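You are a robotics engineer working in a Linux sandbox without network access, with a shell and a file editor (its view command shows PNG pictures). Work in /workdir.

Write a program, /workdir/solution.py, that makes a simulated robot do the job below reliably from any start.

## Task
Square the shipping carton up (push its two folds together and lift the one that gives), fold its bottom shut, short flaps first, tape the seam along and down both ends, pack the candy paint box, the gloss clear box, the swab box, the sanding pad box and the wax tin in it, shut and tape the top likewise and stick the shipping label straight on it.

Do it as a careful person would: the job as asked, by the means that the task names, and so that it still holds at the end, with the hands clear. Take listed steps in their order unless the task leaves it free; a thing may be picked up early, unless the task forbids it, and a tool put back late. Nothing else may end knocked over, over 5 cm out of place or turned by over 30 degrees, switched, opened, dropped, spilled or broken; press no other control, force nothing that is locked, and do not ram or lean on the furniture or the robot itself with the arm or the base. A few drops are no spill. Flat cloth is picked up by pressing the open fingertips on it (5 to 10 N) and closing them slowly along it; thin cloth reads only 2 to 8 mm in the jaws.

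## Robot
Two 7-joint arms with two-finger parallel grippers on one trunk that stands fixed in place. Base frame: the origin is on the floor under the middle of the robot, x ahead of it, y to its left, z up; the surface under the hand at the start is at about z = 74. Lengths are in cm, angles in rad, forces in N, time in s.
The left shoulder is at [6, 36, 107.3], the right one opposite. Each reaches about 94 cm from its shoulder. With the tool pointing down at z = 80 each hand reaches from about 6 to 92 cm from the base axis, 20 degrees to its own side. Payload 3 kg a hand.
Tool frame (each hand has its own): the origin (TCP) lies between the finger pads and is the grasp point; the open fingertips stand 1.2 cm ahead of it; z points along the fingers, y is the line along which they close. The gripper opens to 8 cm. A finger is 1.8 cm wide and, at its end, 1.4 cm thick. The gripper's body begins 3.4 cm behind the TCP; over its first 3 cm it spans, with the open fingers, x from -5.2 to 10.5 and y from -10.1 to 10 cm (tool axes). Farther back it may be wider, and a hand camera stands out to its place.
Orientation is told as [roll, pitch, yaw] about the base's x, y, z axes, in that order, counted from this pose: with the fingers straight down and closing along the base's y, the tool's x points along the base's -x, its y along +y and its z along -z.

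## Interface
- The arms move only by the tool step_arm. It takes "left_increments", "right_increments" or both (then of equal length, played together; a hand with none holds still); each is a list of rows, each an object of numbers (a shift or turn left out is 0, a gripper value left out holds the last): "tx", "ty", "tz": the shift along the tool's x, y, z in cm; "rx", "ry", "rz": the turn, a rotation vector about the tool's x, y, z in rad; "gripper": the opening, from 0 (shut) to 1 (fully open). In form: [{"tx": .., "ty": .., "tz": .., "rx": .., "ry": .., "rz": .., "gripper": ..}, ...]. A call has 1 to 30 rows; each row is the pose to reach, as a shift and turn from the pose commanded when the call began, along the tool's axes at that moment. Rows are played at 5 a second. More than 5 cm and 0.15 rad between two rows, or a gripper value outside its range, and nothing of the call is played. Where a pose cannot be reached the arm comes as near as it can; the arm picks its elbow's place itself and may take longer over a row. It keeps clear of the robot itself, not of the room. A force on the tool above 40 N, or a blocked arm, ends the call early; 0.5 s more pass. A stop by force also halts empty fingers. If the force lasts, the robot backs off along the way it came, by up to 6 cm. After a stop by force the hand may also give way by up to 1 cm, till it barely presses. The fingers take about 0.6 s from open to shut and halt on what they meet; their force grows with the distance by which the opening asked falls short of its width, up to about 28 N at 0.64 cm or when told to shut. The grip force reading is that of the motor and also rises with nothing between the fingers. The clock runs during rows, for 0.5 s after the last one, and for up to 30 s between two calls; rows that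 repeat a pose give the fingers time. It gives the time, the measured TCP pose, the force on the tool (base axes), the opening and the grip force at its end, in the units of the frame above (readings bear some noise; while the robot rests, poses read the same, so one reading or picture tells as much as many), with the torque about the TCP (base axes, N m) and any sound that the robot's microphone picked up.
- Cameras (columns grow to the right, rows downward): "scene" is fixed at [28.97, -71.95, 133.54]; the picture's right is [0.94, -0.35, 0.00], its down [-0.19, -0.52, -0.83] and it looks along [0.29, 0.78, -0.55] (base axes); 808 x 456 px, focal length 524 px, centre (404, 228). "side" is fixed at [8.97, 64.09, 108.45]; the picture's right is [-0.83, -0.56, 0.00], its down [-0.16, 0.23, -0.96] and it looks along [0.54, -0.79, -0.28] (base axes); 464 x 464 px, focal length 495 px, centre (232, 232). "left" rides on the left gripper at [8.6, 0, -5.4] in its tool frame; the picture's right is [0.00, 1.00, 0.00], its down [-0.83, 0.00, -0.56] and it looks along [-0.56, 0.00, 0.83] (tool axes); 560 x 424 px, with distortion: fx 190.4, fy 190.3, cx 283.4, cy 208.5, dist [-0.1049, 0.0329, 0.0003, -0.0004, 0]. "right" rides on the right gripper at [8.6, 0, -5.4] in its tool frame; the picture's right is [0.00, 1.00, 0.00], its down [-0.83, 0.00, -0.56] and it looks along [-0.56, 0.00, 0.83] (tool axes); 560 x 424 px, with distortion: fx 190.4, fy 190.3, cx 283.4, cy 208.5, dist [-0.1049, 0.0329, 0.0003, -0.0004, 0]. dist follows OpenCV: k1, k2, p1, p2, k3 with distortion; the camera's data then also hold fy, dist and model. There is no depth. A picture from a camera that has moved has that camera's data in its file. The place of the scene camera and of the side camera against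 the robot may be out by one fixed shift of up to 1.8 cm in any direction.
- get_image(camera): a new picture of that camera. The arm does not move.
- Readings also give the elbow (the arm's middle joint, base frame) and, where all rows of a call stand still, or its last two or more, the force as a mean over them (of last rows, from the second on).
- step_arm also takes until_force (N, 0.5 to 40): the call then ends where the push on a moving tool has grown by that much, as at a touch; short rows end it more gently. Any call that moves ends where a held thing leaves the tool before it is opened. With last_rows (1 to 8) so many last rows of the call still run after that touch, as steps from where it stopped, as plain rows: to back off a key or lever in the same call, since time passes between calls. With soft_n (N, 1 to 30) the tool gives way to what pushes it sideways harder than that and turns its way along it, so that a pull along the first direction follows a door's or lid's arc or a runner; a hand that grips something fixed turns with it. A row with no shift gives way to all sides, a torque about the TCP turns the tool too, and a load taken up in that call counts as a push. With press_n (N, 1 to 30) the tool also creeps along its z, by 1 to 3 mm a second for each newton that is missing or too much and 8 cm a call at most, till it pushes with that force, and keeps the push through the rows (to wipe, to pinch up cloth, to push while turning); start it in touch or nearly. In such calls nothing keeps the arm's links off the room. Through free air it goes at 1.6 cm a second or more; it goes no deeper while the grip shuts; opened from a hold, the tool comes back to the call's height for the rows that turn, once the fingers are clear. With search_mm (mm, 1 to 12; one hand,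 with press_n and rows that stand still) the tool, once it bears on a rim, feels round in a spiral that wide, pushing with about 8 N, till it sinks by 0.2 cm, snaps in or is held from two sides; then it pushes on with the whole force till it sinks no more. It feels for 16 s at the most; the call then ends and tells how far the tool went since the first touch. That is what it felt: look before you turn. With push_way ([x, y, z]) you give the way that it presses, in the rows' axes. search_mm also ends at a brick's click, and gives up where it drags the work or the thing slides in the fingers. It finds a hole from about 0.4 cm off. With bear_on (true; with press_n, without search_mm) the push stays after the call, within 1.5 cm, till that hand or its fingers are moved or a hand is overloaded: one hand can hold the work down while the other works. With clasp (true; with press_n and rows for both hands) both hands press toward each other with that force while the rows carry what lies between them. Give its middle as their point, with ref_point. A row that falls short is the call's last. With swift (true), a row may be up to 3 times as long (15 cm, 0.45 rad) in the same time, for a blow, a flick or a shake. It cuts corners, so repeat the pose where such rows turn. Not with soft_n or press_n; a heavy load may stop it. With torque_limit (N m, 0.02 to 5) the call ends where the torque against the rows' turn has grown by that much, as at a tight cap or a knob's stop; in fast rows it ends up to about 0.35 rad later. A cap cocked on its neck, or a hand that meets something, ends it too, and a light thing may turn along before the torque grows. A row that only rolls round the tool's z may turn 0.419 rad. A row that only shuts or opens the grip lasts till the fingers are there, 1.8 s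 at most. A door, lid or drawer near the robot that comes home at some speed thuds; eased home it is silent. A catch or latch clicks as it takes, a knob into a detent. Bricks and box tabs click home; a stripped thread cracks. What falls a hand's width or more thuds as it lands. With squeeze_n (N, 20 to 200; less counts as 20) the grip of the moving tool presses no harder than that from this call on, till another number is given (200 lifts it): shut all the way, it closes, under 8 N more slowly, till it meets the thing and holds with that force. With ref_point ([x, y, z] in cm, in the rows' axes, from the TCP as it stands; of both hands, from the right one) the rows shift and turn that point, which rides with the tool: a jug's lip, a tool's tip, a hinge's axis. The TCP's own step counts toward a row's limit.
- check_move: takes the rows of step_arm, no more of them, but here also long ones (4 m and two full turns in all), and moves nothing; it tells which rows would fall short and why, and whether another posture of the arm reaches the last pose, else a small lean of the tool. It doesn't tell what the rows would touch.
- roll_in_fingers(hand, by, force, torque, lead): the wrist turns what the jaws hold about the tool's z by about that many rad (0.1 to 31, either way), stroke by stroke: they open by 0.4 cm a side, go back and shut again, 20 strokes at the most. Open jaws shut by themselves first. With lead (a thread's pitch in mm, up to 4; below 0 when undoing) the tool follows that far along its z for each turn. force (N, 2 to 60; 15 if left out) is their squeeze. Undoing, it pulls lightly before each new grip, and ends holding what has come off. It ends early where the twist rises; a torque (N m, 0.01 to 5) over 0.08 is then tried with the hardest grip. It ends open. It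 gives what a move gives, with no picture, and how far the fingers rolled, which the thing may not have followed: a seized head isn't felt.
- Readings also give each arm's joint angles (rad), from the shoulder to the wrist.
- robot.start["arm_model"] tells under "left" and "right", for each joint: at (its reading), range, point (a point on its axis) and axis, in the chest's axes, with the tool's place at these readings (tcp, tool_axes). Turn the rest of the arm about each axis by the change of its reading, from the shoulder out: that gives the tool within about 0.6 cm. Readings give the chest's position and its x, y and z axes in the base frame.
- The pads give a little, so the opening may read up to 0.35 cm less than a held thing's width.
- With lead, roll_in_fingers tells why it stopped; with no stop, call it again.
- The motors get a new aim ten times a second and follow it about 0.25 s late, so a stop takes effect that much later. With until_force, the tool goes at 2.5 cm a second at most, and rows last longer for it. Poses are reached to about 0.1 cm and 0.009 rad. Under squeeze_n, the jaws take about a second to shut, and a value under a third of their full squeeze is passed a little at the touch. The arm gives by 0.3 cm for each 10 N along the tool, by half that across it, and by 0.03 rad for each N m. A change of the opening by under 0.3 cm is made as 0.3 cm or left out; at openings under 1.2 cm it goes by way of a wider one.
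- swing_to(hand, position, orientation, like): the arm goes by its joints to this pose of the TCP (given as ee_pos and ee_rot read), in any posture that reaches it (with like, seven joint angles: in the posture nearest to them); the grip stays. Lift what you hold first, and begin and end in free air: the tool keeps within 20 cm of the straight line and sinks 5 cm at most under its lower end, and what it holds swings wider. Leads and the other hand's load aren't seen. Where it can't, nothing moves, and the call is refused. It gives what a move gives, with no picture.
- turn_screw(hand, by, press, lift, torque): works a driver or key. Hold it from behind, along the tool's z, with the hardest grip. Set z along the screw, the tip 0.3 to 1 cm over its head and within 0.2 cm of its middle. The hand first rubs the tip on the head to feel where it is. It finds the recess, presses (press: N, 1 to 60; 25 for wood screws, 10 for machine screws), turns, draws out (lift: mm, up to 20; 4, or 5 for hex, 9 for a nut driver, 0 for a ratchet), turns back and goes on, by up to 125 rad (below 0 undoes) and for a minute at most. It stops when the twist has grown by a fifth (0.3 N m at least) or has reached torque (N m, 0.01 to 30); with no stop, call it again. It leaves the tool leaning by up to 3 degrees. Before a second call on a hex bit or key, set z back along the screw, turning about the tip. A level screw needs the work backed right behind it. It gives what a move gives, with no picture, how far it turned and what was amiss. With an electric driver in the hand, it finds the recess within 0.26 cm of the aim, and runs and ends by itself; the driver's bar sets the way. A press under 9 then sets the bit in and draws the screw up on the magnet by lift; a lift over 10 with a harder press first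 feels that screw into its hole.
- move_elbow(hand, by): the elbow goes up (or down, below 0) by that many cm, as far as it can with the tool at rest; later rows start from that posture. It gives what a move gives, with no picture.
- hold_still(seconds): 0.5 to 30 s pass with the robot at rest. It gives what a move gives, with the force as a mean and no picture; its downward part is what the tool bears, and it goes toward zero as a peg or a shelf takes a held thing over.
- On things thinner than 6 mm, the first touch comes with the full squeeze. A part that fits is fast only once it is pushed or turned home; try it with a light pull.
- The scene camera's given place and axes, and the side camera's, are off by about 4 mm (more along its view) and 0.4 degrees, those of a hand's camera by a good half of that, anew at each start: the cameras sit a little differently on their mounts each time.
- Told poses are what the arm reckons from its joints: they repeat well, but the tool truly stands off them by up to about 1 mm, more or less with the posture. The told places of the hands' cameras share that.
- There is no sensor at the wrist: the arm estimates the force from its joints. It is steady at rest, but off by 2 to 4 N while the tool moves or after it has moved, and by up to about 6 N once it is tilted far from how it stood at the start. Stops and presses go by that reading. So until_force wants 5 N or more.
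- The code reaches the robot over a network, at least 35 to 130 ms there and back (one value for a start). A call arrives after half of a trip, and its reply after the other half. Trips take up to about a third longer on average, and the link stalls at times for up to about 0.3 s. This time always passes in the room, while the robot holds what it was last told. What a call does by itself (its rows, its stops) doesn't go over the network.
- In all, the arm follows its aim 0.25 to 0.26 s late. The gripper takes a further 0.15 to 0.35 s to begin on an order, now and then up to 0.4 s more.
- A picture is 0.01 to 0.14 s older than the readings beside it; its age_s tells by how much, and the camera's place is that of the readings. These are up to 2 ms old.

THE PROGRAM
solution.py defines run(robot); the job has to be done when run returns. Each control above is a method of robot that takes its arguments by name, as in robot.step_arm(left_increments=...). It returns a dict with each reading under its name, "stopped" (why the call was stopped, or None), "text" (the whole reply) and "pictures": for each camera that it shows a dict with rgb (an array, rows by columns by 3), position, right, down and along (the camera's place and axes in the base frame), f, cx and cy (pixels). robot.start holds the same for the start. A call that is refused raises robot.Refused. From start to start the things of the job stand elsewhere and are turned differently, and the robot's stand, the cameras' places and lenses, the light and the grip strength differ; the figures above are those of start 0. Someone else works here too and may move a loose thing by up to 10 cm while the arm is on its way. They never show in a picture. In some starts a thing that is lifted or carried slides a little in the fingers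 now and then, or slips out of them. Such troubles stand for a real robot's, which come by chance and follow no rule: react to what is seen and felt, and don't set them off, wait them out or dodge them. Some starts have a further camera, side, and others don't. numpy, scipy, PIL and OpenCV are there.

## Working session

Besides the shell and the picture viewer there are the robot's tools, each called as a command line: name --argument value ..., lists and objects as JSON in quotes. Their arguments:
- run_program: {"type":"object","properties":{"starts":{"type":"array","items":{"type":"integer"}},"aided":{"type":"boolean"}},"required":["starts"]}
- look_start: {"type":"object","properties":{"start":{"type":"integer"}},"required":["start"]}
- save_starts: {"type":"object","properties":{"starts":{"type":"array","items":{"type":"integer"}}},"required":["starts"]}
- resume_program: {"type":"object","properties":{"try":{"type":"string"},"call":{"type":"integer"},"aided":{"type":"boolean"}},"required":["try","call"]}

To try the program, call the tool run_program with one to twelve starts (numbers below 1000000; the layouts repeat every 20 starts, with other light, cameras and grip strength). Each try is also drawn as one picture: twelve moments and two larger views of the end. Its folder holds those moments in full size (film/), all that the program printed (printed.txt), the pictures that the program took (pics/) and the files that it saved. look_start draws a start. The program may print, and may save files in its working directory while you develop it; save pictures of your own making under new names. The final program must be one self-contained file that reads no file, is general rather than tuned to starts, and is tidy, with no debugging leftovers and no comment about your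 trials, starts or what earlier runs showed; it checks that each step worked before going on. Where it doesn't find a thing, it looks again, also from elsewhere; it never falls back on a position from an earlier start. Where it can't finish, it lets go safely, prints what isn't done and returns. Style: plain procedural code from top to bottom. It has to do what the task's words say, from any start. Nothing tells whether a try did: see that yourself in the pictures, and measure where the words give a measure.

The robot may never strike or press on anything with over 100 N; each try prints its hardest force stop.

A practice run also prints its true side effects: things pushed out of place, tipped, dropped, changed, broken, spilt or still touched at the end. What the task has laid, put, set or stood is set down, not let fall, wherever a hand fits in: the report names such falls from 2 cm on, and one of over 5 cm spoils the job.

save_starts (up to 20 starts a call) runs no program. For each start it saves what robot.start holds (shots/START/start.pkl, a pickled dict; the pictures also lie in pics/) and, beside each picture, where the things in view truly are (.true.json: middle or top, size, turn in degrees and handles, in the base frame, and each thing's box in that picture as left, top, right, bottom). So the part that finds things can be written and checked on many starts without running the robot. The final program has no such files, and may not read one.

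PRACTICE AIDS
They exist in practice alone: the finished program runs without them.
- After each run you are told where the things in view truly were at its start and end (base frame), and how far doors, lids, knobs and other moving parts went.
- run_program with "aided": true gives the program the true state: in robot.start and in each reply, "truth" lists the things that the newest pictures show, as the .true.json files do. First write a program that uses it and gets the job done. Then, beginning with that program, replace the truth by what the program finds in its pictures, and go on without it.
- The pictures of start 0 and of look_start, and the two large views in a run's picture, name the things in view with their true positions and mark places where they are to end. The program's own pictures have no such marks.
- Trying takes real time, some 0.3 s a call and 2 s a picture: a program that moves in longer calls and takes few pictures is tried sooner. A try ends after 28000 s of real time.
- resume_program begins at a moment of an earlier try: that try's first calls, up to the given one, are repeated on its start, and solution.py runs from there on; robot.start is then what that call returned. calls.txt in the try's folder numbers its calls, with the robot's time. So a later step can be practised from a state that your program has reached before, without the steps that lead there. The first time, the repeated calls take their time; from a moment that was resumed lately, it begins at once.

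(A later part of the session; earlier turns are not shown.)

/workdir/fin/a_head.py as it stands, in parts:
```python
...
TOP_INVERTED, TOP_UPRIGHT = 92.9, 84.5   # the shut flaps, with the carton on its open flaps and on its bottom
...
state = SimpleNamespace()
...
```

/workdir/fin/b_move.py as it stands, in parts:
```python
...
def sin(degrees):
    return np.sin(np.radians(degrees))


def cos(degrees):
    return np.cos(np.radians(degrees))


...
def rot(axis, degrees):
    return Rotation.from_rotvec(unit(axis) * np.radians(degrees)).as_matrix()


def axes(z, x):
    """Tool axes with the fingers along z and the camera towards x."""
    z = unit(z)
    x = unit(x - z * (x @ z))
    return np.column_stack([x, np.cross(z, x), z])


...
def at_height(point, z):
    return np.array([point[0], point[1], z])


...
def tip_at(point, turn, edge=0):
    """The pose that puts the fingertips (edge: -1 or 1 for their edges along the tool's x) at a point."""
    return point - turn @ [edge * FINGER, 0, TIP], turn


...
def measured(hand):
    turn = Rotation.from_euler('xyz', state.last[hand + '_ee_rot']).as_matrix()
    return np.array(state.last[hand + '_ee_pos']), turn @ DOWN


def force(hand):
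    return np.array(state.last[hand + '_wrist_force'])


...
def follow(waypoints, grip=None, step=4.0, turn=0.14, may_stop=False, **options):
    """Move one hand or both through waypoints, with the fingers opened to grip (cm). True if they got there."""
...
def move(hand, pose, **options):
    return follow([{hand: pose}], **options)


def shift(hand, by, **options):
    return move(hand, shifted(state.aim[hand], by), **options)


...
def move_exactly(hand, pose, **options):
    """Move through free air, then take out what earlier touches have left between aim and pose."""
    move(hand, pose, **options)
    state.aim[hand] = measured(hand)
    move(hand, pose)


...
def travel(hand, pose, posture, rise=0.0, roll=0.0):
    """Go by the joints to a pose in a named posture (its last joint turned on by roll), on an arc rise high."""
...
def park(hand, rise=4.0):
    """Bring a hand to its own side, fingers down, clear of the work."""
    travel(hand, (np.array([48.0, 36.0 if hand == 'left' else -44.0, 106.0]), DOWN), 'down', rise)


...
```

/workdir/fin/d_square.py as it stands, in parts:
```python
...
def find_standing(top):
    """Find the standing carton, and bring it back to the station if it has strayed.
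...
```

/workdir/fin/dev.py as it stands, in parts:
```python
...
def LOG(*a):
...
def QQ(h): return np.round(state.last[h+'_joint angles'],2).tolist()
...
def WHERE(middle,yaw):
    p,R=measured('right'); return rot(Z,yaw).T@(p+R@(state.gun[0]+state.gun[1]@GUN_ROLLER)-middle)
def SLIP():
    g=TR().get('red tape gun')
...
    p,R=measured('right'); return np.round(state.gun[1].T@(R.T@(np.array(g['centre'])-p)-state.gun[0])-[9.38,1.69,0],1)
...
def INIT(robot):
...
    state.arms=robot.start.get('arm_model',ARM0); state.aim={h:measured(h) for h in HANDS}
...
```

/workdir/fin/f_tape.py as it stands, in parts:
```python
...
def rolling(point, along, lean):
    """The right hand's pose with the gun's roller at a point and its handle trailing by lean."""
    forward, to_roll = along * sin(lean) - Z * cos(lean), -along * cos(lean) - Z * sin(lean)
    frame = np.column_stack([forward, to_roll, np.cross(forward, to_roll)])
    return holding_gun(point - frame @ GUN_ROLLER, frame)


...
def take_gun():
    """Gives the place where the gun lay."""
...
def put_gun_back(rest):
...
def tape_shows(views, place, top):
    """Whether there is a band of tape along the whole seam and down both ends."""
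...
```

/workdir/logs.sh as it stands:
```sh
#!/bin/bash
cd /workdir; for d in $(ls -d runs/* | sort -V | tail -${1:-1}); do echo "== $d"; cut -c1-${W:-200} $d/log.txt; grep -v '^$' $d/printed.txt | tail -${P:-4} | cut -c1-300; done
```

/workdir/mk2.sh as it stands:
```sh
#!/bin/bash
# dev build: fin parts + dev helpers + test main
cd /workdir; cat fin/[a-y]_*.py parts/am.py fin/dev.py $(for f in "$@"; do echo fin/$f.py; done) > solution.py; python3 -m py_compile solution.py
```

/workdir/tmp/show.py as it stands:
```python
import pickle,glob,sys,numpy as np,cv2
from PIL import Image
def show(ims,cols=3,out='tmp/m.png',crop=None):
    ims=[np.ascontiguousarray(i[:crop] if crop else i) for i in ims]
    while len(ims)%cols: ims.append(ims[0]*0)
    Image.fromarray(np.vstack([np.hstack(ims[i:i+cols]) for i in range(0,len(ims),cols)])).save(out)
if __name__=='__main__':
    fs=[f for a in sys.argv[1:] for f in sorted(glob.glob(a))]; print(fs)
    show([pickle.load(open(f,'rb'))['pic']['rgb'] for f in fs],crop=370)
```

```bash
    across, along, _ = rot(Z, place[2]).T
    end = at_height(place, TOP_UPRIGHT) + along * 3.3 - across * 4.3

    def laying(slope, above=0.0):
        return end + (LABEL - 1) * (Z * sin(slope) - along * cos(slope)) + Z * above, pinching(along, 40)

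    take_label()
    travel('right', laying(50, 5), 'labelling')
    LOG_LABEL('over', place)
    follow([{'right': laying(50, 0.8)}] + [{'right': laying(slope)} for slope in np.linspace(46, 12.5, 8)], step=0.5)
    LOG_LABEL('laid', place)
    pressing = axes(-Z * cos(23) - along * sin(23), along)
    travel('left', tip_at(end + along * 2 + Z * 10, pressing), 'on flaps')
    move('left', tip_at(end - along * 2 + Z * 1.5, pressing), grip=2.8)
    move('left', tip_at(end - along * 2 + Z * 0.1, pressing), step=0.4)
    set_grip('right', 0.8)
    shift('right', -along * 3 + Z * 0.6, step=0.3)
    shift('right', -along * 12 + Z * 10)
    LOG_LABEL('free', place)
    for way in 1.2, 4.2, 7.2, 10.2:
        shift('left', Z * 1.5)
        move('left', tip_at(end - along * way + Z * 1.2, pressing))
        move('left', tip_at(end - along * way + Z * 0.05, pressing), step=0.4)
        LOG('dab', FF())
    shift('left', Z * 3)
    shift('left', Z * 12 + along * 20)
    place, _, views = find_standing(TOP_UPRIGHT)
    label, quality = match(views, 'white', label_shape(TOP_UPRIGHT), place + Z * 90, 10, 30)
    LOG('label', label - place, quality)
    LOG_LABEL('end', place)
    if quality < 0.3 or abs(label[2] - place[2] - 90) > 8:
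        raise Trouble('the label is not straight on the carton')


E
cat > fin/i_run.py <<'E'
# ---------------------------------------------------------------- the job

STEPS = [('square the carton up', square_up),
         ('stand it on its top flaps', stand_up),
         ('fold the bottom shut', fold_flaps, TOP_INVERTED),
         ('tape the bottom', tape_seam, TOP_INVERTED),
         ('turn the carton over', turn_over),
         *[('pack the ' + good.name, pack, good) for good in GOODS],
         ('fold the top shut', fold_flaps, TOP_UPRIGHT),
         ('tape the top', tape_seam, TOP_UPRIGHT),
         ('stick the label on', stick_label)]


def attempt(name, step, *arguments):
    """Run a step, and after trouble clear the hands and run it again. True if it worked."""
    for _ in range(4):
        try:
            LOG_STEP(name)
            step(*arguments)
            return True
        except (Trouble, state.robot.Refused) as trouble:
            print(f'Trouble while trying to {name}: {trouble}')
            LOG_TROUBLE(trouble)
            for hand in HANDS:
                back_off(hand)
    return False


def run(robot):
    state.robot, state.last, state.arms = robot, robot.start, robot.start['arm_model']
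    state.aim = {hand: measured(hand) for hand in HANDS}
    state.grey = {hand: grey_of(robot.start['pictures'][hand]) for hand in HANDS}
    for done, step in enumerate(STEPS):
        if not attempt(*step):
            print('Not done: ' + '; '.join(name for name, *_ in STEPS[done:]) + '.')
            return
    print('The carton is packed, taped and labelled.')
E
cat > fin/dev.py <<'E'

import builtins, pickle, traceback
def LOG(*a):
    with open('log.txt','a') as f: builtins.print(*[np.round(x,2).tolist() if isinstance(x,(np.ndarray,float,np.floating)) else x for x in a],file=f)
state.truth,state.heard,state.count,state.known,state.tag=[], '', 0, {}, ''
def NOTE(truth):
    if truth is None: return
    state.truth=truth
def TR(): return {t['name']:t for t in state.truth}
def LOG_HEARD(reply):
    NOTE(reply.get('truth'))
    state.heard += ' '.join(line[7:] for line in reply['text'].split('\n') if line.startswith('heard'))
def look(hand, width=None):
    r=state.robot.get_image(camera=hand); NOTE(r.get('truth')); picture=r['pictures'][hand]; state.count+=1
    pickle.dump(dict(pic=picture,truth=r.get('truth'),tool=measured(hand),hand=hand,grey=state.grey[hand],width=width or opening(hand)),open(f'v{state.count:03d}_{state.tag}_{hand}.pkl','wb'))
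    return view_from(picture, state.grey[hand], width or opening(hand))
def SHOT(cam='scene'):
    r=state.robot.get_image(camera=cam); NOTE(r.get('truth')); return r['pictures'][cam]
def QQ(h): return np.round(state.last[h+'_joint angles'],2).tolist()
def FF(): return f"L{state.last['left_wrist_force']} R{state.last['right_wrist_force']}".replace(' ','').replace('R',' R')
def THETA(): return [t['now'] if 'back' not in n else round(180-t['now'],1) for n,t in TR().items() if n.endswith('wall')][:1]
def FLAPS():
    return ' '.join(f"{n[16:].replace(' flap','').replace('bottom','B').replace('top','T').replace('front','f').replace('back','b').replace('left','l').replace('right','r').replace(' ','')}={t['now']:.0f}" for n,t in sorted(TR().items()) if 'flap' in n)
def TRUE_PLACE(name):
    T=TR()
    if 'carton' in name:
        W={n.split()[2]:np.array(t['centre']) for n,t in T.items() if n.endswith('wall')}; c=T.get('shipping carton')
        if 'left' in W and 'right' in W and THETA()[0]>80:
            d=W['left']-W['right']; d*=np.sign(d[1]); return np.r_[((W['left']+W['right'])/2)[:2],np.degrees(np.arctan2(-d[0],d[1]))]
        if c and c['foot_top_z'][1]<75: return np.r_[(np.array(c['centre'])+rot(Z,c['yaw'])@X*8.5)[:2],c['yaw']+90]
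        if c and 'back' in W: return np.r_[((W['back']+c['centre'])/2)[:2],(c['yaw']+180)%180-90]
        return None
    for n,t in T.items():
        if n.endswith(name.replace('the ','')):
            return np.r_[(t['handles'][0] if 'gun' in n else t['centre'])[:2],t['yaw']+(90 if 'label' in n else 0)]
def ERR(name,place):
    t=TRUE_PLACE(name)
    if t is None: return ''
    e=place-t; e[2]=0 if 'tin' in name else (e[2]+90)%180-90
    return f'err {np.round(e,1).tolist()}'.replace(', ',',')
def LOG_FIT(name,best,fits):
    LOG(f' v{state.count}',name[-12:],best,str(np.round(fits[best][0],1).tolist()).replace(' ',''),'q',' '.join(f'{q:.2f}'[1:] for _,q in fits.values()),ERR(name,fits[best][0]),*([THETA(),FLAPS()] if 'carton' in name and state.truth else []))
def LOG_HOVER(tag,hands,faces,place,colour='card'):
    V=[look(h) for h in hands]; a,qa=match(V,colour,faces,place,1,2); b,qb=match(V,colour,faces,place,12,20)
    LOG(f' v{state.count} hover',tag,np.round(a-place,1),round(float(qa),2),np.round(b-place,1),round(float(qb),2))
def LOG_AT(good,shape,place,turns):
    a,qa=match([look('left')],good.colour,shape,place,3,20*turns,.5); LOG(f' v{state.count} at',np.round(a-place,1),round(float(qa),2),ERR(good.name,place))
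def LOG_STEP(name):
    state.tag=name.replace('the ','').replace(' ','')[:9]; LOG('##',name,state.last['time_s'],'call',getattr(state,'calls',''),state.heard); state.heard=''
def LOG_TROUBLE(e):
    LOG('EXC',' < '.join(f'{f.name}:{f.line[:50]}' for f in traceback.extract_tb(e.__traceback__)[::-1][:4]),repr(e))
    LOG('   ',state.last['time_s'],*[f"{h} {state.last[h+'_ee_pos']} {QQ(h)} w{opening(h)}" for h in HANDS],FF(),state.heard)
def WHERE(middle,yaw):
    p,R=measured('right'); return rot(Z,yaw).T@(p+R@(state.gun[0]+state.gun[1]@GUN_ROLLER)-middle)
def SLIP():
    g=TR().get('red tape gun')
    if not g: return ''
    p,R=measured('right'); return np.round(state.gun[1].T@(R.T@(np.array(g['centre'])-p)-state.gun[0])-[9.38,1.69,0],1)
def LOG_ROLL(end,middle,yaw):
    LOG(' roll',np.round(WHERE(middle,yaw),1),state.heard.replace('rip, ','').replace('rip',''),FF(),SLIP()); state.heard=''
def LOG_LABEL(tag,place):
    SHOT(); t=TR().get('shipping label')
    LOG(' label',tag,t and f"{np.round(rot(Z,place[2]).T@(np.array(t['centre'])-at_height(place,TOP_UPRIGHT)),1).tolist()} yaw {t['yaw']-place[2]:.1f} tilt {t['tilt']} z {t['foot_top_z']}",FF())
def INIT(robot):
    state.robot,state.last=robot,robot.start
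    state.arms=robot.start.get('arm_model',ARM0); state.aim={h:measured(h) for h in HANDS}
    state.grey={h:grey_of(robot.get_image(camera=h)['pictures'][h]) for h in HANDS}
def STEPS_FROM(robot,first,last=99):
    INIT(robot)
    for step in STEPS[first:last]:
        if not attempt(*step): break
main=JOB=run
def run(robot):
    try: main(robot)
    except Exception as e: LOG_TROUBLE(e); LOG(traceback.format_exc()[-600:])
    LOG('## end',state.last['time_s'])
E
./mk2.sh; python3 -c "import solution" && python3 -m pyflakes solution.py 2>/dev/null | head; python3 --version
```

```text
Python 3.13.15
```

run_program --starts '[2]' --aided true

```text
start 2: the program ran to its end; ended at 800 s after 479 calls; force stops 0; side effects: none; picture: runs/056_start2/film.png
truly, at the start (base frame, cm): shipping carton middle [45.4, -9.1, 74.2], turned -97.0 degrees; candy paint box middle [43.2, 26.9, 76.7], turned -11.0 degrees; shipping carton inside top [41.0, -8.6, 82.8], turned -97.0 degrees; gloss clear box middle [58.9, 23.8, 76.7], turned -11.0 degrees; swab box middle [39.8, 17.4, 75.9], turned -11.0 degrees; sanding pad box middle [50.9, 15.2, 76.3], turned -11.0 degrees; wax tin middle [61.1, 13.1, 76.1], turned -101.0 degrees; shipping label middle [69.0, -29.8, 81.5], turned -84.0 degrees; goods board middle [51.0, 19.7, 74.4], turned -101.0 degrees; shipping carton back top flap middle [52.7, -27.1, 75.2], turned to 0.0 degrees (shut 90.0, open 0.0); shipping carton back wall middle [43.4, -26.0, 75.2], turned to 178.0 degrees (shut 90.0, open 0.0); shipping carton right wall middle [42.9, -29.5, 74.5], turned to 2.0 degrees (shut 90.0, open 0.0); shipping carton front top flap middle [54.7, -10.2, 74.2], turned to 0.0 degrees (shut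 90.0, open 0.0); shipping carton left top flap middle [54.8, -6.7, 74.9], turned to 0.0 degrees (shut 90.0, open 0.0); shipping carton left wall middle [45.9, -5.6, 74.9], turned to 2.0 degrees (shut 90.0, open 0.0); shipping carton back bottom flap middle [34.1, -24.8, 75.2], turned to 0.0 degrees (shut 90.0, open 0.0)
truly, at the end (base frame, cm): shipping carton middle [42.2, -12.3, 87.6], turned -81.0 degrees; candy paint box middle [43.2, 26.9, 76.7], turned -11.0 degrees; shipping carton inside top [50.7, -10.9, 92.1], turned -81.0 degrees; gloss clear box middle [58.9, 23.8, 76.7], turned -11.0 degrees; swab box middle [39.8, 17.4, 75.9], turned -11.0 degrees; sanding pad box middle [50.9, 15.2, 76.3], turned -11.0 degrees; wax tin middle [61.1, 13.1, 76.1], turned -101.0 degrees; shipping label middle [69.0, -29.8, 81.5], turned -84.0 degrees; shipping carton right wall middle [52.7, -23.0, 87.6], turned to 89.2 degrees (shut 90.0, open 0.0); shipping carton right bottom flap middle [52.1, -18.7, 92.3], turned to 90.8 degrees (shut 90.0, open 0.0); red tape gun middle [48.7, -44.8, 76.9], turned 2.0 degrees; shipping carton front bottom flap middle [46.4, -11.6, 92.7], turned to 90.3 degrees (shut 90.0, open 0.0); shipping carton right top flap middle [52.7, -23.0, 78.7], turned to -0.0 degrees (shut 90.0, open 0.0); shipping carton back bottom flap middle [55.1, -10.4, 92.7], turned to 90.3 degrees (shut 90.0, open 0.0); goods board middle [51.0, 19.7, 74.4], turned -101.0 degrees; shipping carton left wall middle [48.9, 1.0, 87.6], turned to 89.2 degrees (shut 90.0, open 0.0)
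truly, parts that move: shipping carton back top flap turns from 90 (shut) to 0 (open) degrees: 0 at the start, -0.1 to 0.5 on the way, -0.1 at the end; shipping carton back wall turns from 90 (shut) to 0 (open) degrees: 178 at the start, 45 to 178 on the way, 90.8 at the end; shipping carton right wall turns from 90 (shut) to 0 (open) degrees: 2 at the start, 2 to 135 on the way, 89.2 at the end; shipping carton front top flap turns from 90 (shut) to 0 (open) degrees: 0 at the start, 0 to 1.9 on the way, 0.2 at the end; shipping carton left top flap turns from 90 (shut) to 0 (open) degrees: 0 at the start, 0 to 0 on the way, 0 at the end; shipping carton left wall turns from 90 (shut) to 0 (open) degrees: 2 at the start, 2 to 135 on the way, 89.2 at the end; shipping carton back bottom flap turns from 90 (shut) to 0 (open) degrees: 0 at the start, 0 to 90.5 on the way, 90.3 at the end; shipping carton left bottom flap turns from 90 (shut) to 0 (open) degrees: 0 at the start, 0 to 147 on the way, 90.8 at the end
Trouble while trying to tape the bottom: a move ended early: out of reach
Trouble while trying to tape the bottom: a move ended early: out of reach
Trouble while trying to tape the bottom: the tape does not cover the seam and both ends
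Trouble while trying to tape the bottom: a move ended early: out of reach
Not done: tape the bottom; turn the carton over; pack the candy paint box; pack the gloss clear box; pack the swab box; pack the sanding pad box; pack the wax tin; fold the top shut; tape the top; stick the label on.
```

```bash
cd /workdir; W=220 ./logs.sh 1
```

```text
== runs/056_start2
## square the carton up 0.0 call  
 v2 the carton 0 [44.2,-17.8,-7.2] q .48 .20 .23 .19 .12 .19 .14 .20 err [-0.1,-0.3,-0.2] [2.0] bB=0 bT=0 fB=0 lB=0 rB=-0
 v4 hover slide [0.2, 0.2, 0.0] 0.09 [0.2, 0.2, -0.0] 0.09
 v6 the carton 0 [44.5,-15.1,-0.3] q .48 .27 .28 .24 .23 .28 .22 .21 err [-0.2,-0.2,-0.3] [2.0] bB=0 fB=0 lB=0 lT=0 rB=0
 v8 hover prise [-0.9, 0.3, -0.4] 0.15 [-0.9, 0.3, -0.4] 0.15
pinch 27.0 1.01 L[0.2,27.7,3.4] R[0.5,-27.4,0.3]
 v10 the carton 90 [44.4,-18.0,-0.5] q .18 .21 .20 .22 .24 .28 .33 .49 err [-0.2,-0.6,-0.5] [90.3] bB=0 bT=0 lB=0 lT=0 rB=0
## stand it on its top flaps 127.5 call  
 v12 the carton lying [44.4,-18.0,-0.5] q .49 .29 err [-0.2,-0.6,-0.5] [90.3] bB=0 bT=0 lB=0 lT=0 rB=0
clasp 11.95 8.99
down L[-6.3,15.1,3.2] R[3.0,-10.3,4.6]
 v14 the carton standing [51.1,-10.6,8.8] q .27 .48 err [-0.0,-0.7,-1.1] [87.7] bB=0 fB=0 lB=0 lT=0 rB=0
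## fold the bottom shut 180.3 call  
 v16 the carton none [51.0,-10.6,8.8] q .48 .41 .30 err [-0.1,-0.7,-1.1] [87.7] bB=0 fB=0 lB=0 lT=0 rB=0
 v18 hover short [-0.1, 0.2, 0.7] 0.4 [-0.1, 0.2, 0.7] 0.4
short L[0.3,-2.7,4.3] R[0.6,4.6,6.1]
 v20 the carton short [51.2,-11.2,8.8] q .37 .44 .32 err [-0.0,-0.6,-1.1] [87.9] bB=0 fB=0 lB=89 lT=0 rB=86
long L[-6.1,-0.8,8.0] R[5.4,0.7,13.5]
 v22 the carton all [50.5,-11.2,8.1] q .26 .30 .41 err [0.0,-0.6,-0.9] [89.0] bB=48 fB=49 lB=89 rB=88 rT=-0
## tape the bottom 250.7 call  
 v24 the carton all [50.5,-11.2,8.1] q .26 .29 .41 err [0.0,-0.5,-0.9] [89.0] bB=48 fB=49 lB=89 rB=88 rT=-0
 v25 the tape gun gun [38.7,-47.4,2.1] q .72 err [0.4,0.1,0.1]
 v26 the tape gun near [38.6,-47.4,2.2] q .77 err [0.3,0.1,0.2]
gun in fingers [-0.47, 0.31, 0.59] 0.9200000166893005 2.19 [-0.3, 0.1, 0.0]
gun in fingers [-0.44, 0.31, 1.03] 0.8999999761581421 2.19 [-0.3, 0.1, 0.0]
 v29 hover tape [-0.4, -0.1, 0.8] 0.6 [-0.4, -0.1, 0.8] 0.6
gun in fingers [-1.38, 0.84, -4.41] 0.699999988079071 2.19 [-0.3, -0.0, -0.1]
 roll [0.1, -12.9, -0.8]  L[-2.1,3.3,14.2] R[-0.6,-3.2,-8.4] [-0.1, 0.0, -0.7]
!! None ['right hand out of reach, approached as far as the arm can: row 17 (row 17: joint 1, 3, 7 at its end (1 is at the shoulder); short by 0.6 cm and 0.0 rad)']
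!! None ['right hand out of reach, approached as far as the arm can: row 1 (row 1: joint 1, 3, 7 at its end (1 is at the shoulder); short by 1.0 cm and 0.0 rad)']
gun in fingers [-0.41, 0.19, 0.29] 0.8999999761581421 2.19 [-0.1, 0.1, -0.7]
!! stopped in row 18 (right hand): the force on the tool changed by as much as was asked; the commanded pose now lies on the row's line, as far along as the tool got []
 v32 the tape gun gun [39.0,-47.2,2.1] q .72 err [0.3,0.1,0.1]
 v33 the tape gun near [39.0,-47.2,2.2] q .78 err [0.3,0.0,0.2]
!! hop refused right down
EXC follow:raise Trouble('a move ended early: ' + (stop or 'o < roll_on:follow([{'right': gun(*spot)} for spot in spots],  < run_tape:roll_on((-11.4, 1.6, 17), (-3, 1.6, midway), -Z, 6 < tape_seam:run_tape(place, top) Tr
    365.7 left [47.98, 36.01, 106.01] [0.01, -0.38, -0.01, 2.5, -0.01, 1.02, 0.01] w5.6 right [48.01, -44.0, 105.98] [-0.04, -0.35, -0.15, 2.47, -0.06, 1.02, -0.14] w4.39 L[-1.2,0.3,0.9] R[-0.2,0.0,1.0] rip, riprip, snap
## tape the bottom 369.2 call  rip, riprip, snap
 v35 the carton all [50.6,-11.2,8.1] q .28 .32 .41 err [-0.0,-0.5,-0.9] [89.2] bB=90 fB=90 lB=93 rB=94 rT=-0
 v36 the tape gun gun [39.0,-47.3,2.2] q .73 err [0.3,-0.0,0.2]
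 v37 the tape gun near [39.0,-47.2,2.2] q .78 err [0.3,0.0,0.2]
gun in fingers [-0.41, 0.34, 0.88] 0.9300000071525574 2.19 [-0.2, 0.1, 0.0]
gun in fingers [-0.44, 0.34, 0.44] 0.8999999761581421 2.19 [-0.2, 0.1, 0.0]
 v40 hover tape [-0.4, -0.1, 0.2] 0.54 [-0.4, -0.1, 0.2] 0.54
gun in fingers [-1.34, 0.91, -4.41] 0.699999988079071 2.19 [-0.2, 0.0, -0.1]
 roll [-0.1, -12.9, -0.7]  L[-2.2,3.7,14.9] R[0.2,-3.6,-8.8] [-0.0, 0.1, -0.7]
!! None ['right hand out of reach, approached as far as the arm can: row 16 (row 16: joint 1, 3, 7 at its end (1 is at the shoulder); short by 0.1 cm and 0.0 rad)']
!! None ['right hand out of reach, approached as far as the arm can: row 1 (row 1: joint 1, 3, 7 at its end (1 is at the shoulder); short by 1.1 cm and 0.0 rad)']
gun in fingers [-0.41, 0.25, 0.0] 0.9200000166893005 2.19 [-0.0, 0.1, -0.8]
!! stopped in row 18 (right hand): the force on the tool changed by as much as was asked; the commanded pose now lies on the row's line, as far along as the tool got []
 v43 the tape gun gun [39.7,-47.0,2.1] q .71 err [0.4,0.1,0.1]
 v44 the tape gun near [39.6,-47.0,2.2] q .77 err [0.3,0.1,0.2]
EXC follow:raise Trouble('a move ended early: ' + (stop or 'o < roll_on:follow([{'right': gun(*spot)} for spot in spots],  < run_tape:roll_on((-11.4, 1.6, 17), (-3, 1.6, midway), -Z, 6 < tape_seam:run_tape(place, top) Tr
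    487.7 left [48.02, 35.99, 106.02] [0.02, -0.37, -0.02, 2.49, -0.01, 1.02, 0.0] w5.6 right [47.96, -43.96, 105.95] [-0.04, -0.35, -0.14, 2.48, -0.06, 1.02, -0.14] w4.39 L[0.7,0.5,-0.8] R[0.0,0.6,1.3] rip, riprip, snap
## tape the bottom 491.2 call  rip, riprip, snap
 v46 the carton all [50.6,-11.1,8.2] q .29 .33 .43 err [-0.0,-0.6,-0.8] [89.2] bB=90 fB=90 lB=92 rB=93 rT=-0
 v47 the tape gun gun [39.6,-47.0,2.0] q .71 err [0.3,0.1,-0.0]
 v48 the tape gun near [39.6,-47.1,2.2] q .78 err [0.3,0.0,0.2]
gun in fingers [-0.47, 0.28, 1.18] 0.8700000047683716 2.19 [-0.3, 0.1, 0.1]
gun in fingers [-0.41, 0.19, 1.47] 0.9100000262260437 2.19 [-0.3, 0.1, 0.1]
 v51 hover tape [-0.4, -0.1, 0.4] 0.55 [-0.4, -0.1, 0.4] 0.55
gun in fingers [-0.53, 0.44, 1.18] 0.6700000166893005 2.19 [-0.3, -0.1, -0.1]
 roll [0.0, -12.6, -0.7]  L[-1.2,3.3,12.0] R[-0.7,-3.3,-9.1] [-0.3, 0.1, -0.0]
 roll [-0.0, -2.6, 0.8]  L[-1.2,-2.4,10.9] R[-1.0,0.3,5.3] [-0.3, -0.0, 0.1]
 roll [-0.1, 8.4, -1.9]  L[0.1,0.4,-0.1] R[-2.4,1.6,3.2] [-1.2, 0.7, -0.0]
 roll [-0.1, 13.7, -4.8]  L[-3.1,6.2,18.3] R[-3.6,2.8,-5.0] [-0.8, 0.0, 0.0]
 roll [0.0, 14.1, -4.9]  L[-2.9,5.9,18.4] R[-1.5,3.7,-5.3] [-0.8, 0.0, -0.0]
gun in fingers [-0.38, -0.09, 1.76] 0.9100000262260437 2.19 [-0.6, 0.0, -0.0]
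!! stopped in row 18 (right hand): the force on the tool changed by as much as was asked; the commanded pose now lies on the row's line, as far along as the tool got []
 v54 the tape gun gun [39.2,-47.0,2.6] q .71 err [0.4,0.1,0.6]
 v55 the tape gun near [39.2,-47.0,2.6] q .78 err [0.3,0.1,0.6]
 v57 the carton all [50.7,-11.2,8.3] q .29 .33 .44 err [-0.1,-0.6,-0.4] [89.2] bB=90 fB=90 lB=91 rB=91 rT=-0
tape shows [0.25999999046325684, 0.28999999165534973, 0.3199999928474426, 0.3499999940395355, 0.3799999952316284, 0.3799999952316284, 0.36000001430511475, 0.009999999776482582, 0.2800000011920929] [0.38999998569488525, 0
EXC tape_seam:raise Trouble('the tape does not cover the seam an < attempt:step(*arguments) Trouble('the tape does not cover the seam and both ends')
    669.0 left [42.26, 0.13, 115.95] [0.4, -0.17, 0.35, 2.02, 0.06, 1.28, -0.13] w6.0 right [46.19, -22.51, 115.95] [0.22, -0.43, 0.09, 2.28, 0.04, 1.29, -0.92] w4.39 L[-0.2,0.5,0.4] R[0.0,-0.6,-0.8] snap
## tape the bottom 678.0 call  snap
 v59 the carton all [50.7,-11.2,8.2] q .29 .33 .43 err [-0.1,-0.5,-0.5] [89.2] bB=90 fB=90 lB=91 rB=91 rT=-0
 v60 the tape gun gun [39.3,-47.0,2.7] q .71 err [0.4,0.1,0.7]
 v61 the tape gun near [39.2,-47.0,2.6] q .77 err [0.3,0.1,0.6]
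gun in fingers [-0.41, 0.34, 0.88] 0.8999999761581421 2.19 [-0.2, 0.1, 0.0]
gun in fingers [-0.41, 0.34, 1.18] 0.9100000262260437 2.19 [-0.2, 0.1, 0.1]
 v64 hover tape [-0.3, -0.1, 0.4] 0.54 [-0.3, -0.1, 0.4] 0.54
gun in fingers [-1.38, 0.84, -4.41] 0.7200000286102295 2.19 [-0.3, -0.0, -0.0]
 roll [0.0, -12.9, -0.8]  L[-1.9,3.5,14.5] R[-1.2,-3.4,-9.1] [0.1, 0.1, -0.7]
!! None ['right hand out of reach, approached as far as the arm can: row 16 (row 16: joint 1, 3, 7 at its end (1 is at the shoulder); short by 0.2 cm and 0.0 rad)']
!! None ['right hand out of reach, approached as far as the arm can: row 1 (row 1: joint 1, 3, 7 at its end (1 is at the shoulder); short by 1.1 cm and 0.0 rad)']
gun in fingers [-0.44, 0.31, -0.44] 0.8899999856948853 2.19 [0.0, 0.1, -0.7]
!! stopped in row 18 (right hand): the force on the tool changed by as much as was asked; the commanded pose now lies on the row's line, as far along as the tool got []
 v67 the tape gun gun [39.8,-46.7,2.2] q .72 err [0.4,0.1,0.2]
 v68 the tape gun near [39.7,-46.8,2.2] q .76 err [0.3,0.0,0.2]
EXC follow:raise Trouble('a move ended early: ' + (stop or 'o < roll_on:follow([{'right': gun(*spot)} for spot in spots],  < run_tape:roll_on((-11.4, 1.6, 17), (-3, 1.6, midway), -Z, 6 < tape_seam:run_tape(place, top) Tr
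    796.3 left [48.01, 35.99, 106.02] [0.02, -0.37, -0.02, 2.49, -0.01, 1.02, 0.01] w5.6 right [48.0, -44.02, 106.0] [-0.04, -0.35, -0.14, 2.47, -0.06, 1.02, -0.14] w4.39 L[-1.1,0.9,-0.2] R[-1.1,-0.4,2.2] rip, riprip, sn
## end 799.8
Trouble while trying to tape the bottom: a move ended early: out of reach
Trouble while trying to tape the bottom: the tape does not cover the seam and both ends
Trouble while trying to tape the bottom: a move ended early: out of reach
Not done: tape the bottom; turn the carton over; pack the candy paint box; pack the gloss clear box; pack the swab box; pack the sanding pad box; pack the wax tin; fold the top shut; tape the top; stick the label on.
```

```bash
cd /workdir; python3 tmp/show.py 'runs/056_start2/v03[045]*' 'runs/056_start2/v05[267]*'; ls runs/056_start2 | grep -v pkl; ls runs/056_start2/film; sed -n 1,5p runs/056_start2/calls.txt | cut -c1-200; grep -n "get_image" runs/056_start2/calls.txt | cut -c1-60 | sed -n 20,34p
```

```text
['runs/056_start2/v030_tapebotto_right.pkl', 'runs/056_start2/v034_tapebotto_left.pkl', 'runs/056_start2/v035_tapebotto_right.pkl', 'runs/056_start2/v052_tapebotto_right.pkl', 'runs/056_start2/v056_tapebotto_left.pkl', 'runs/056_start2/v057_tapebotto_right.pkl']
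calls.txt
film
film.png
log.txt
pics
printed.txt
solution.py
00_0s.png
01_35s.png
02_82s.png
03_108s.png
04_137s.png
05_190s.png
06_246s.png
07_343s.png
08_425s.png
09_529s.png
10_725s.png
11_800s.png
1 1.2 s swing_to
2 2.3 s swing_to
3 2.3 s get_image
4 4.0 s swing_to
5 5.5 s swing_to
106:106 214.4 s get_image
117:117 247.6 s get_image
120:120 250.8 s get_image
121:121 254.4 s get_image
122:122 254.5 s get_image
136:136 276.2 s get_image
138:138 278.4 s get_image
141:141 285.1 s get_image
143:143 288.3 s get_image
151:151 300.6 s get_image
152:152 301.1 s get_image
176:176 336.7 s get_image
181:181 348.6 s get_image
183:183 350.7 s get_image
201:201 371.7 s get_image
```

View /workdir/tmp/m.png

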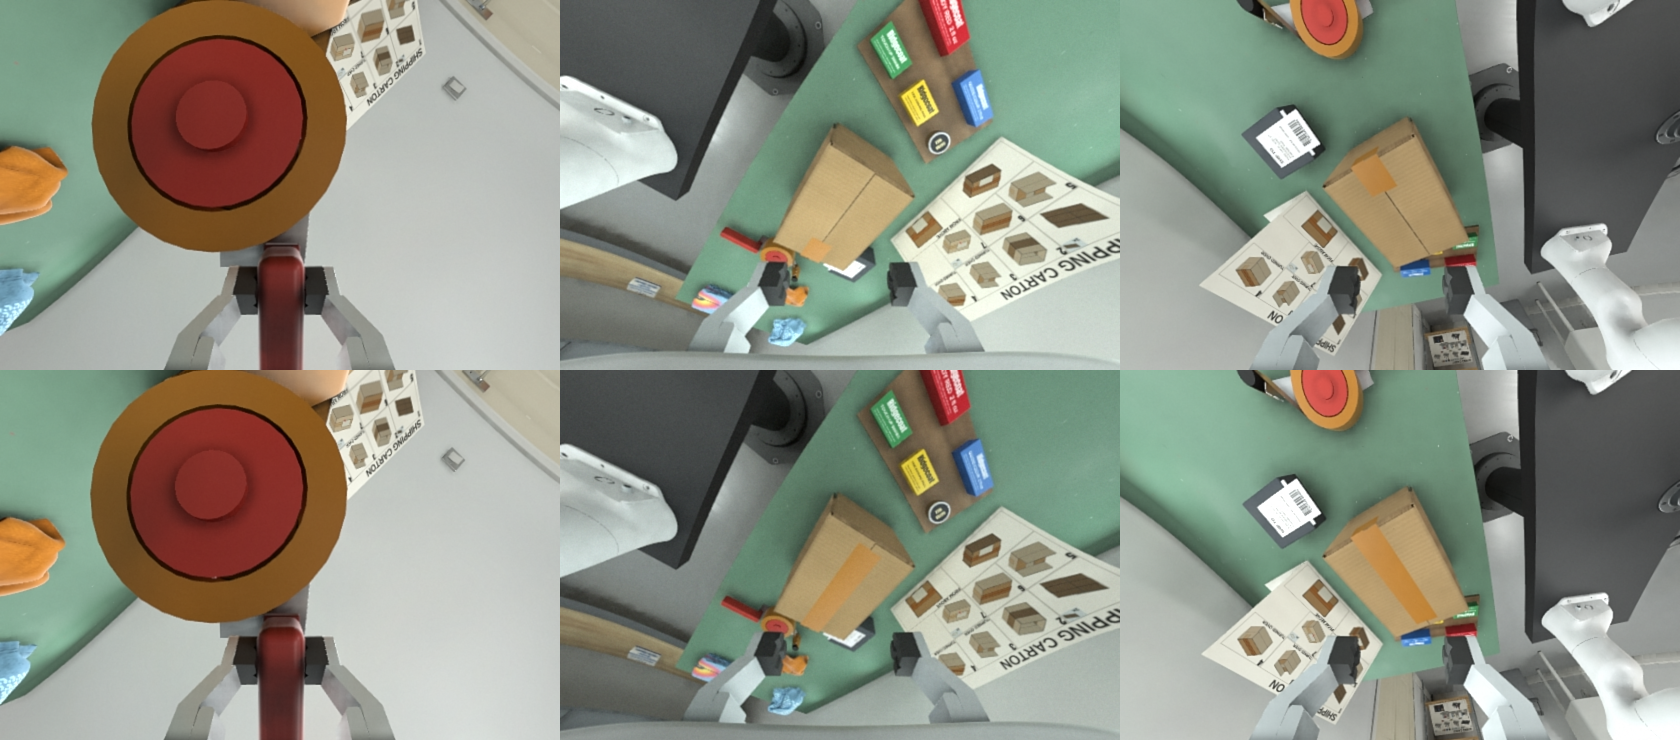

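```bash
cd /workdir; cat > fin/t2.py <<'E'
def main(robot):
    INIT(robot); top=TOP_INVERTED
    place=find_standing(top)[0]; place=TRUE_PLACE('carton'); park('left'); rest=take_gun()
    middle, (across, along, _) = at_height(place, top), rot(Z, place[2]).T
    gun=lambda way,height,lean: rolling(middle + along * way + Z * height, along, lean)
    def L(t): LOG(t,np.round(WHERE(middle,place[2]),2),np.round(rot(Z,place[2]).T@force('right'),1),SLIP(),state.heard,QQ('right')); state.heard=''
    def press(towards,n,rows=10):
        follow([{'right':state.aim['right']}]*rows,press_n=n,push_way=(state.aim['right'][1].T@towards).tolist()); state.aim['right']=measured('right')
    travel('right', gun(-19, 3, 45), 'taping high', rise=8)
    holding = axes(-Z * cos(23) - along * sin(23), along)
    travel('left', tip_at(middle + along * 9.5 + Z * 14, holding), 'on flaps')
    move('left', tip_at(middle + along * 9.5 + Z * 7, holding), grip=5.6)
    move('left', tip_at(middle + along * 9.5 - Z * 0.3, holding), step=1)
    move('right', gun(-15.5, -3.6, 45)); L('free')
    for w in (-14.8,-14.5,-14.2,-13.9,-13.6,-13.4,-13.2,-13.0,-12.8):
        move('right', gun(w, -3.6, 45),step=.5); L(w)
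    move('right', gun(-14.2, -3.6, 45),step=.5); L('back')
    for k in range(3): press(along,5); L('press')
    move_exactly('right', gun(-13.1, -3.6, 45),step=.5); L('pos')
    for h in (-2.6,-1.6,-.4): move('right', gun(-13.1, h, 45),step=.7); L(h)
    for spot in (-14.6, 0, 45), (-13.4, 1.8, 30), (-11.4, 1.9, 17): move('right', gun(*spot), step=1, turn=0.1); L(spot)
    for h in (1.5,1.2,1.0,.8): move('right', gun(-11.4, h, 17),step=.7); L(h)
    for w in (-9,-7,-5,-3): move('right', gun(w, .8, np.interp(w,[-11.4,-3],[17,12])),step=.7); L(w)
    shift('left', Z * 1.5, step=0.5)
    shift('left', along * 3 + Z * 8)
    move('left', (np.array([62.0, 42.0, 112.0]), holding)); L('left off')
    for w in (-1,1,3,5,7,9,10.5,11.5): move('right', gun(w, .8, np.interp(w,[-3,11.3],[12,-45])),step=.7,turn=.06); L(w)
    for spot in (12.8, 1.6, -50), (14.4, 1.0, -60), (14.4, -0.5, -72): move('right', gun(*spot), step=1, turn=0.1); L(spot)
    holding, corner = axes(-Z - across / 2, across), middle + along * 9 + across * 6
    travel('left', tip_at(corner + across * 10 + along * 6 + Z * 8, holding), 'over gun')
    move('left', tip_at(corner + Z * 2, holding), grip=0)
    move('left', tip_at(corner - Z * 0.5, holding), step=0.5); L('held')
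    for w in (14.1,13.8,13.6,13.4,13.2,13.0): move('right', gun(w, -.7, -72),step=.5); L(w)
    for h in (-2,-3.5,-4.8): move('right', gun(13.0, h, -72),step=.7); L(h)
    for a in (-60,-50,-44,-40,-36,-32): move('right', gun(13.4, -4.8, a),step=.7,turn=.06); L(a)
    move('right',gun(15.5,-4.8,-40),step=1); L('off')
    shift('left', Z * 3)
    shift('left', across * 10 + along * 6 + Z * 6)
    park('left')
    move('right', gun(16, 8, -40)); L('up')
    travel('right', gun(-19, 7, 40), 'taping high', rise=5)
    put_gun_back(rest)
    place, _, views = find_standing(top); tape_shows(views,place,top)
E
sed -i "s/np.round(x,2).tolist() if isinstance(x,(np.ndarray,float,np.floating)) else x/np.round(np.array(x,float),2).tolist() if isinstance(x,(np.ndarray,float,np.floating)) else x/" fin/dev.py; ./mk2.sh t2
```

```text
(no output)
```

resume_program --try "056_start2" --call 120 --aided true

```text
start 2: the program ran to its end; ended at 452 s after 141 calls; force stops 0; side effects: none; picture: runs/057_start2/film.png
truly, at the start (base frame, cm): shipping carton middle [45.4, -9.1, 74.2], turned -97.0 degrees; candy paint box middle [43.2, 26.9, 76.7], turned -11.0 degrees; shipping carton inside top [41.0, -8.6, 82.8], turned -97.0 degrees; gloss clear box middle [58.9, 23.8, 76.7], turned -11.0 degrees; swab box middle [39.8, 17.4, 75.9], turned -11.0 degrees; sanding pad box middle [50.9, 15.2, 76.3], turned -11.0 degrees; wax tin middle [61.1, 13.1, 76.1], turned -101.0 degrees; shipping label middle [69.0, -29.8, 81.5], turned -84.0 degrees; goods board middle [51.0, 19.7, 74.4], turned -101.0 degrees; shipping carton back top flap middle [52.7, -27.1, 75.2], turned to 0.0 degrees (shut 90.0, open 0.0); shipping carton back wall middle [43.4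, -26.0, 75.2], turned to 178.0 degrees (shut 90.0, open 0.0); shipping carton right wall middle [42.9, -29.5, 74.5], turned to 2.0 degrees (shut 90.0, open 0.0); shipping carton front top flap middle [54.7, -10.2, 74.2], turned to 0.0 degrees (shut 90.0, open 0.0); shipping carton left top flap middle [54.8, -6.7, 74.9], turned to 0.0 degrees (shut 90.0, open 0.0); shipping carton left wall middle [45.9, -5.6, 74.9], turned to 2.0 degrees (shut 90.0, open 0.0); shipping carton back bottom flap middle [34.1, -24.8, 75.2], turned to 0.0 degrees (shut 90.0, open 0.0)
truly, at the end (base frame, cm): shipping carton middle [42.1, -11.9, 87.6], turned -81.0 degrees; candy paint box middle [43.2, 26.9, 76.7], turned -11.0 degrees; shipping carton inside top [50.6, -10.5, 92.1], turned -81.0 degrees; gloss clear box middle [58.9, 23.8, 76.7], turned -11.0 degrees; swab box middle [39.8, 17.4, 75.9], turned -11.0 degrees; sanding pad box middle [50.9, 15.2, 76.3], turned -11.0 degrees; wax tin middle [61.1, 13.1, 76.1], turned -101.0 degrees; shipping label middle [69.0, -29.8, 81.5], turned -84.0 degrees; shipping carton right bottom flap middle [52.0, -18.4, 92.4], turned to 89.6 degrees (shut 90.0, open 0.0); shipping carton left bottom flap middle [49.3, -2.9, 92.4], turned to 89.6 degrees (shut 90.0, open 0.0); shipping carton front bottom flap middle [46.3, -11.2, 93.0], turned to 86.3 degrees (shut 90.0, open 0.0); shipping carton back bottom flap middle [55.0, -10.1, 93.0], turned to 86.2 degrees (shut 90.0, open 0.0); shipping carton left wall middle [48.7, 1.3, 87.6], turned to 88.9 degrees (shut 90.0, open 0.0); shipping carton right wall middle [52.6, -22.7, 87.6], turned to 88.9 degrees (shut 90.0, open 0.0); shipping carton back wall middle [59.3, -9.4, 87.6],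 turned to 91.1 degrees (shut 90.0, open 0.0); shipping carton left top flap middle [48.7, 1.3, 78.7], turned to 0.0 degrees (shut 90.0, open 0.0)
truly, parts that move: shipping carton back top flap turns from 90 (shut) to 0 (open) degrees: 0 at the start, -0.1 to 0.5 on the way, -0.1 at the end; shipping carton back wall turns from 90 (shut) to 0 (open) degrees: 178 at the start, 45 to 178 on the way, 91.1 at the end; shipping carton right wall turns from 90 (shut) to 0 (open) degrees: 2 at the start, 2 to 135 on the way, 88.9 at the end; shipping carton front top flap turns from 90 (shut) to 0 (open) degrees: 0 at the start, 0 to 1.9 on the way, 0.4 at the end; shipping carton left top flap turns from 90 (shut) to 0 (open) degrees: 0 at the start, 0 to 0 on the way, 0 at the end; shipping carton left wall turns from 90 (shut) to 0 (open) degrees: 2 at the start, 2 to 135 on the way, 88.9 at the end; shipping carton back bottom flap turns from 90 (shut) to 0 (open) degrees: 0 at the start, 0 to 90.3 on the way, 86.2 at the end; shipping carton left bottom flap turns from 90 (shut) to 0 (open) degrees: 0 at the start, 0 to 147 on the way, 89.6 at the end
```

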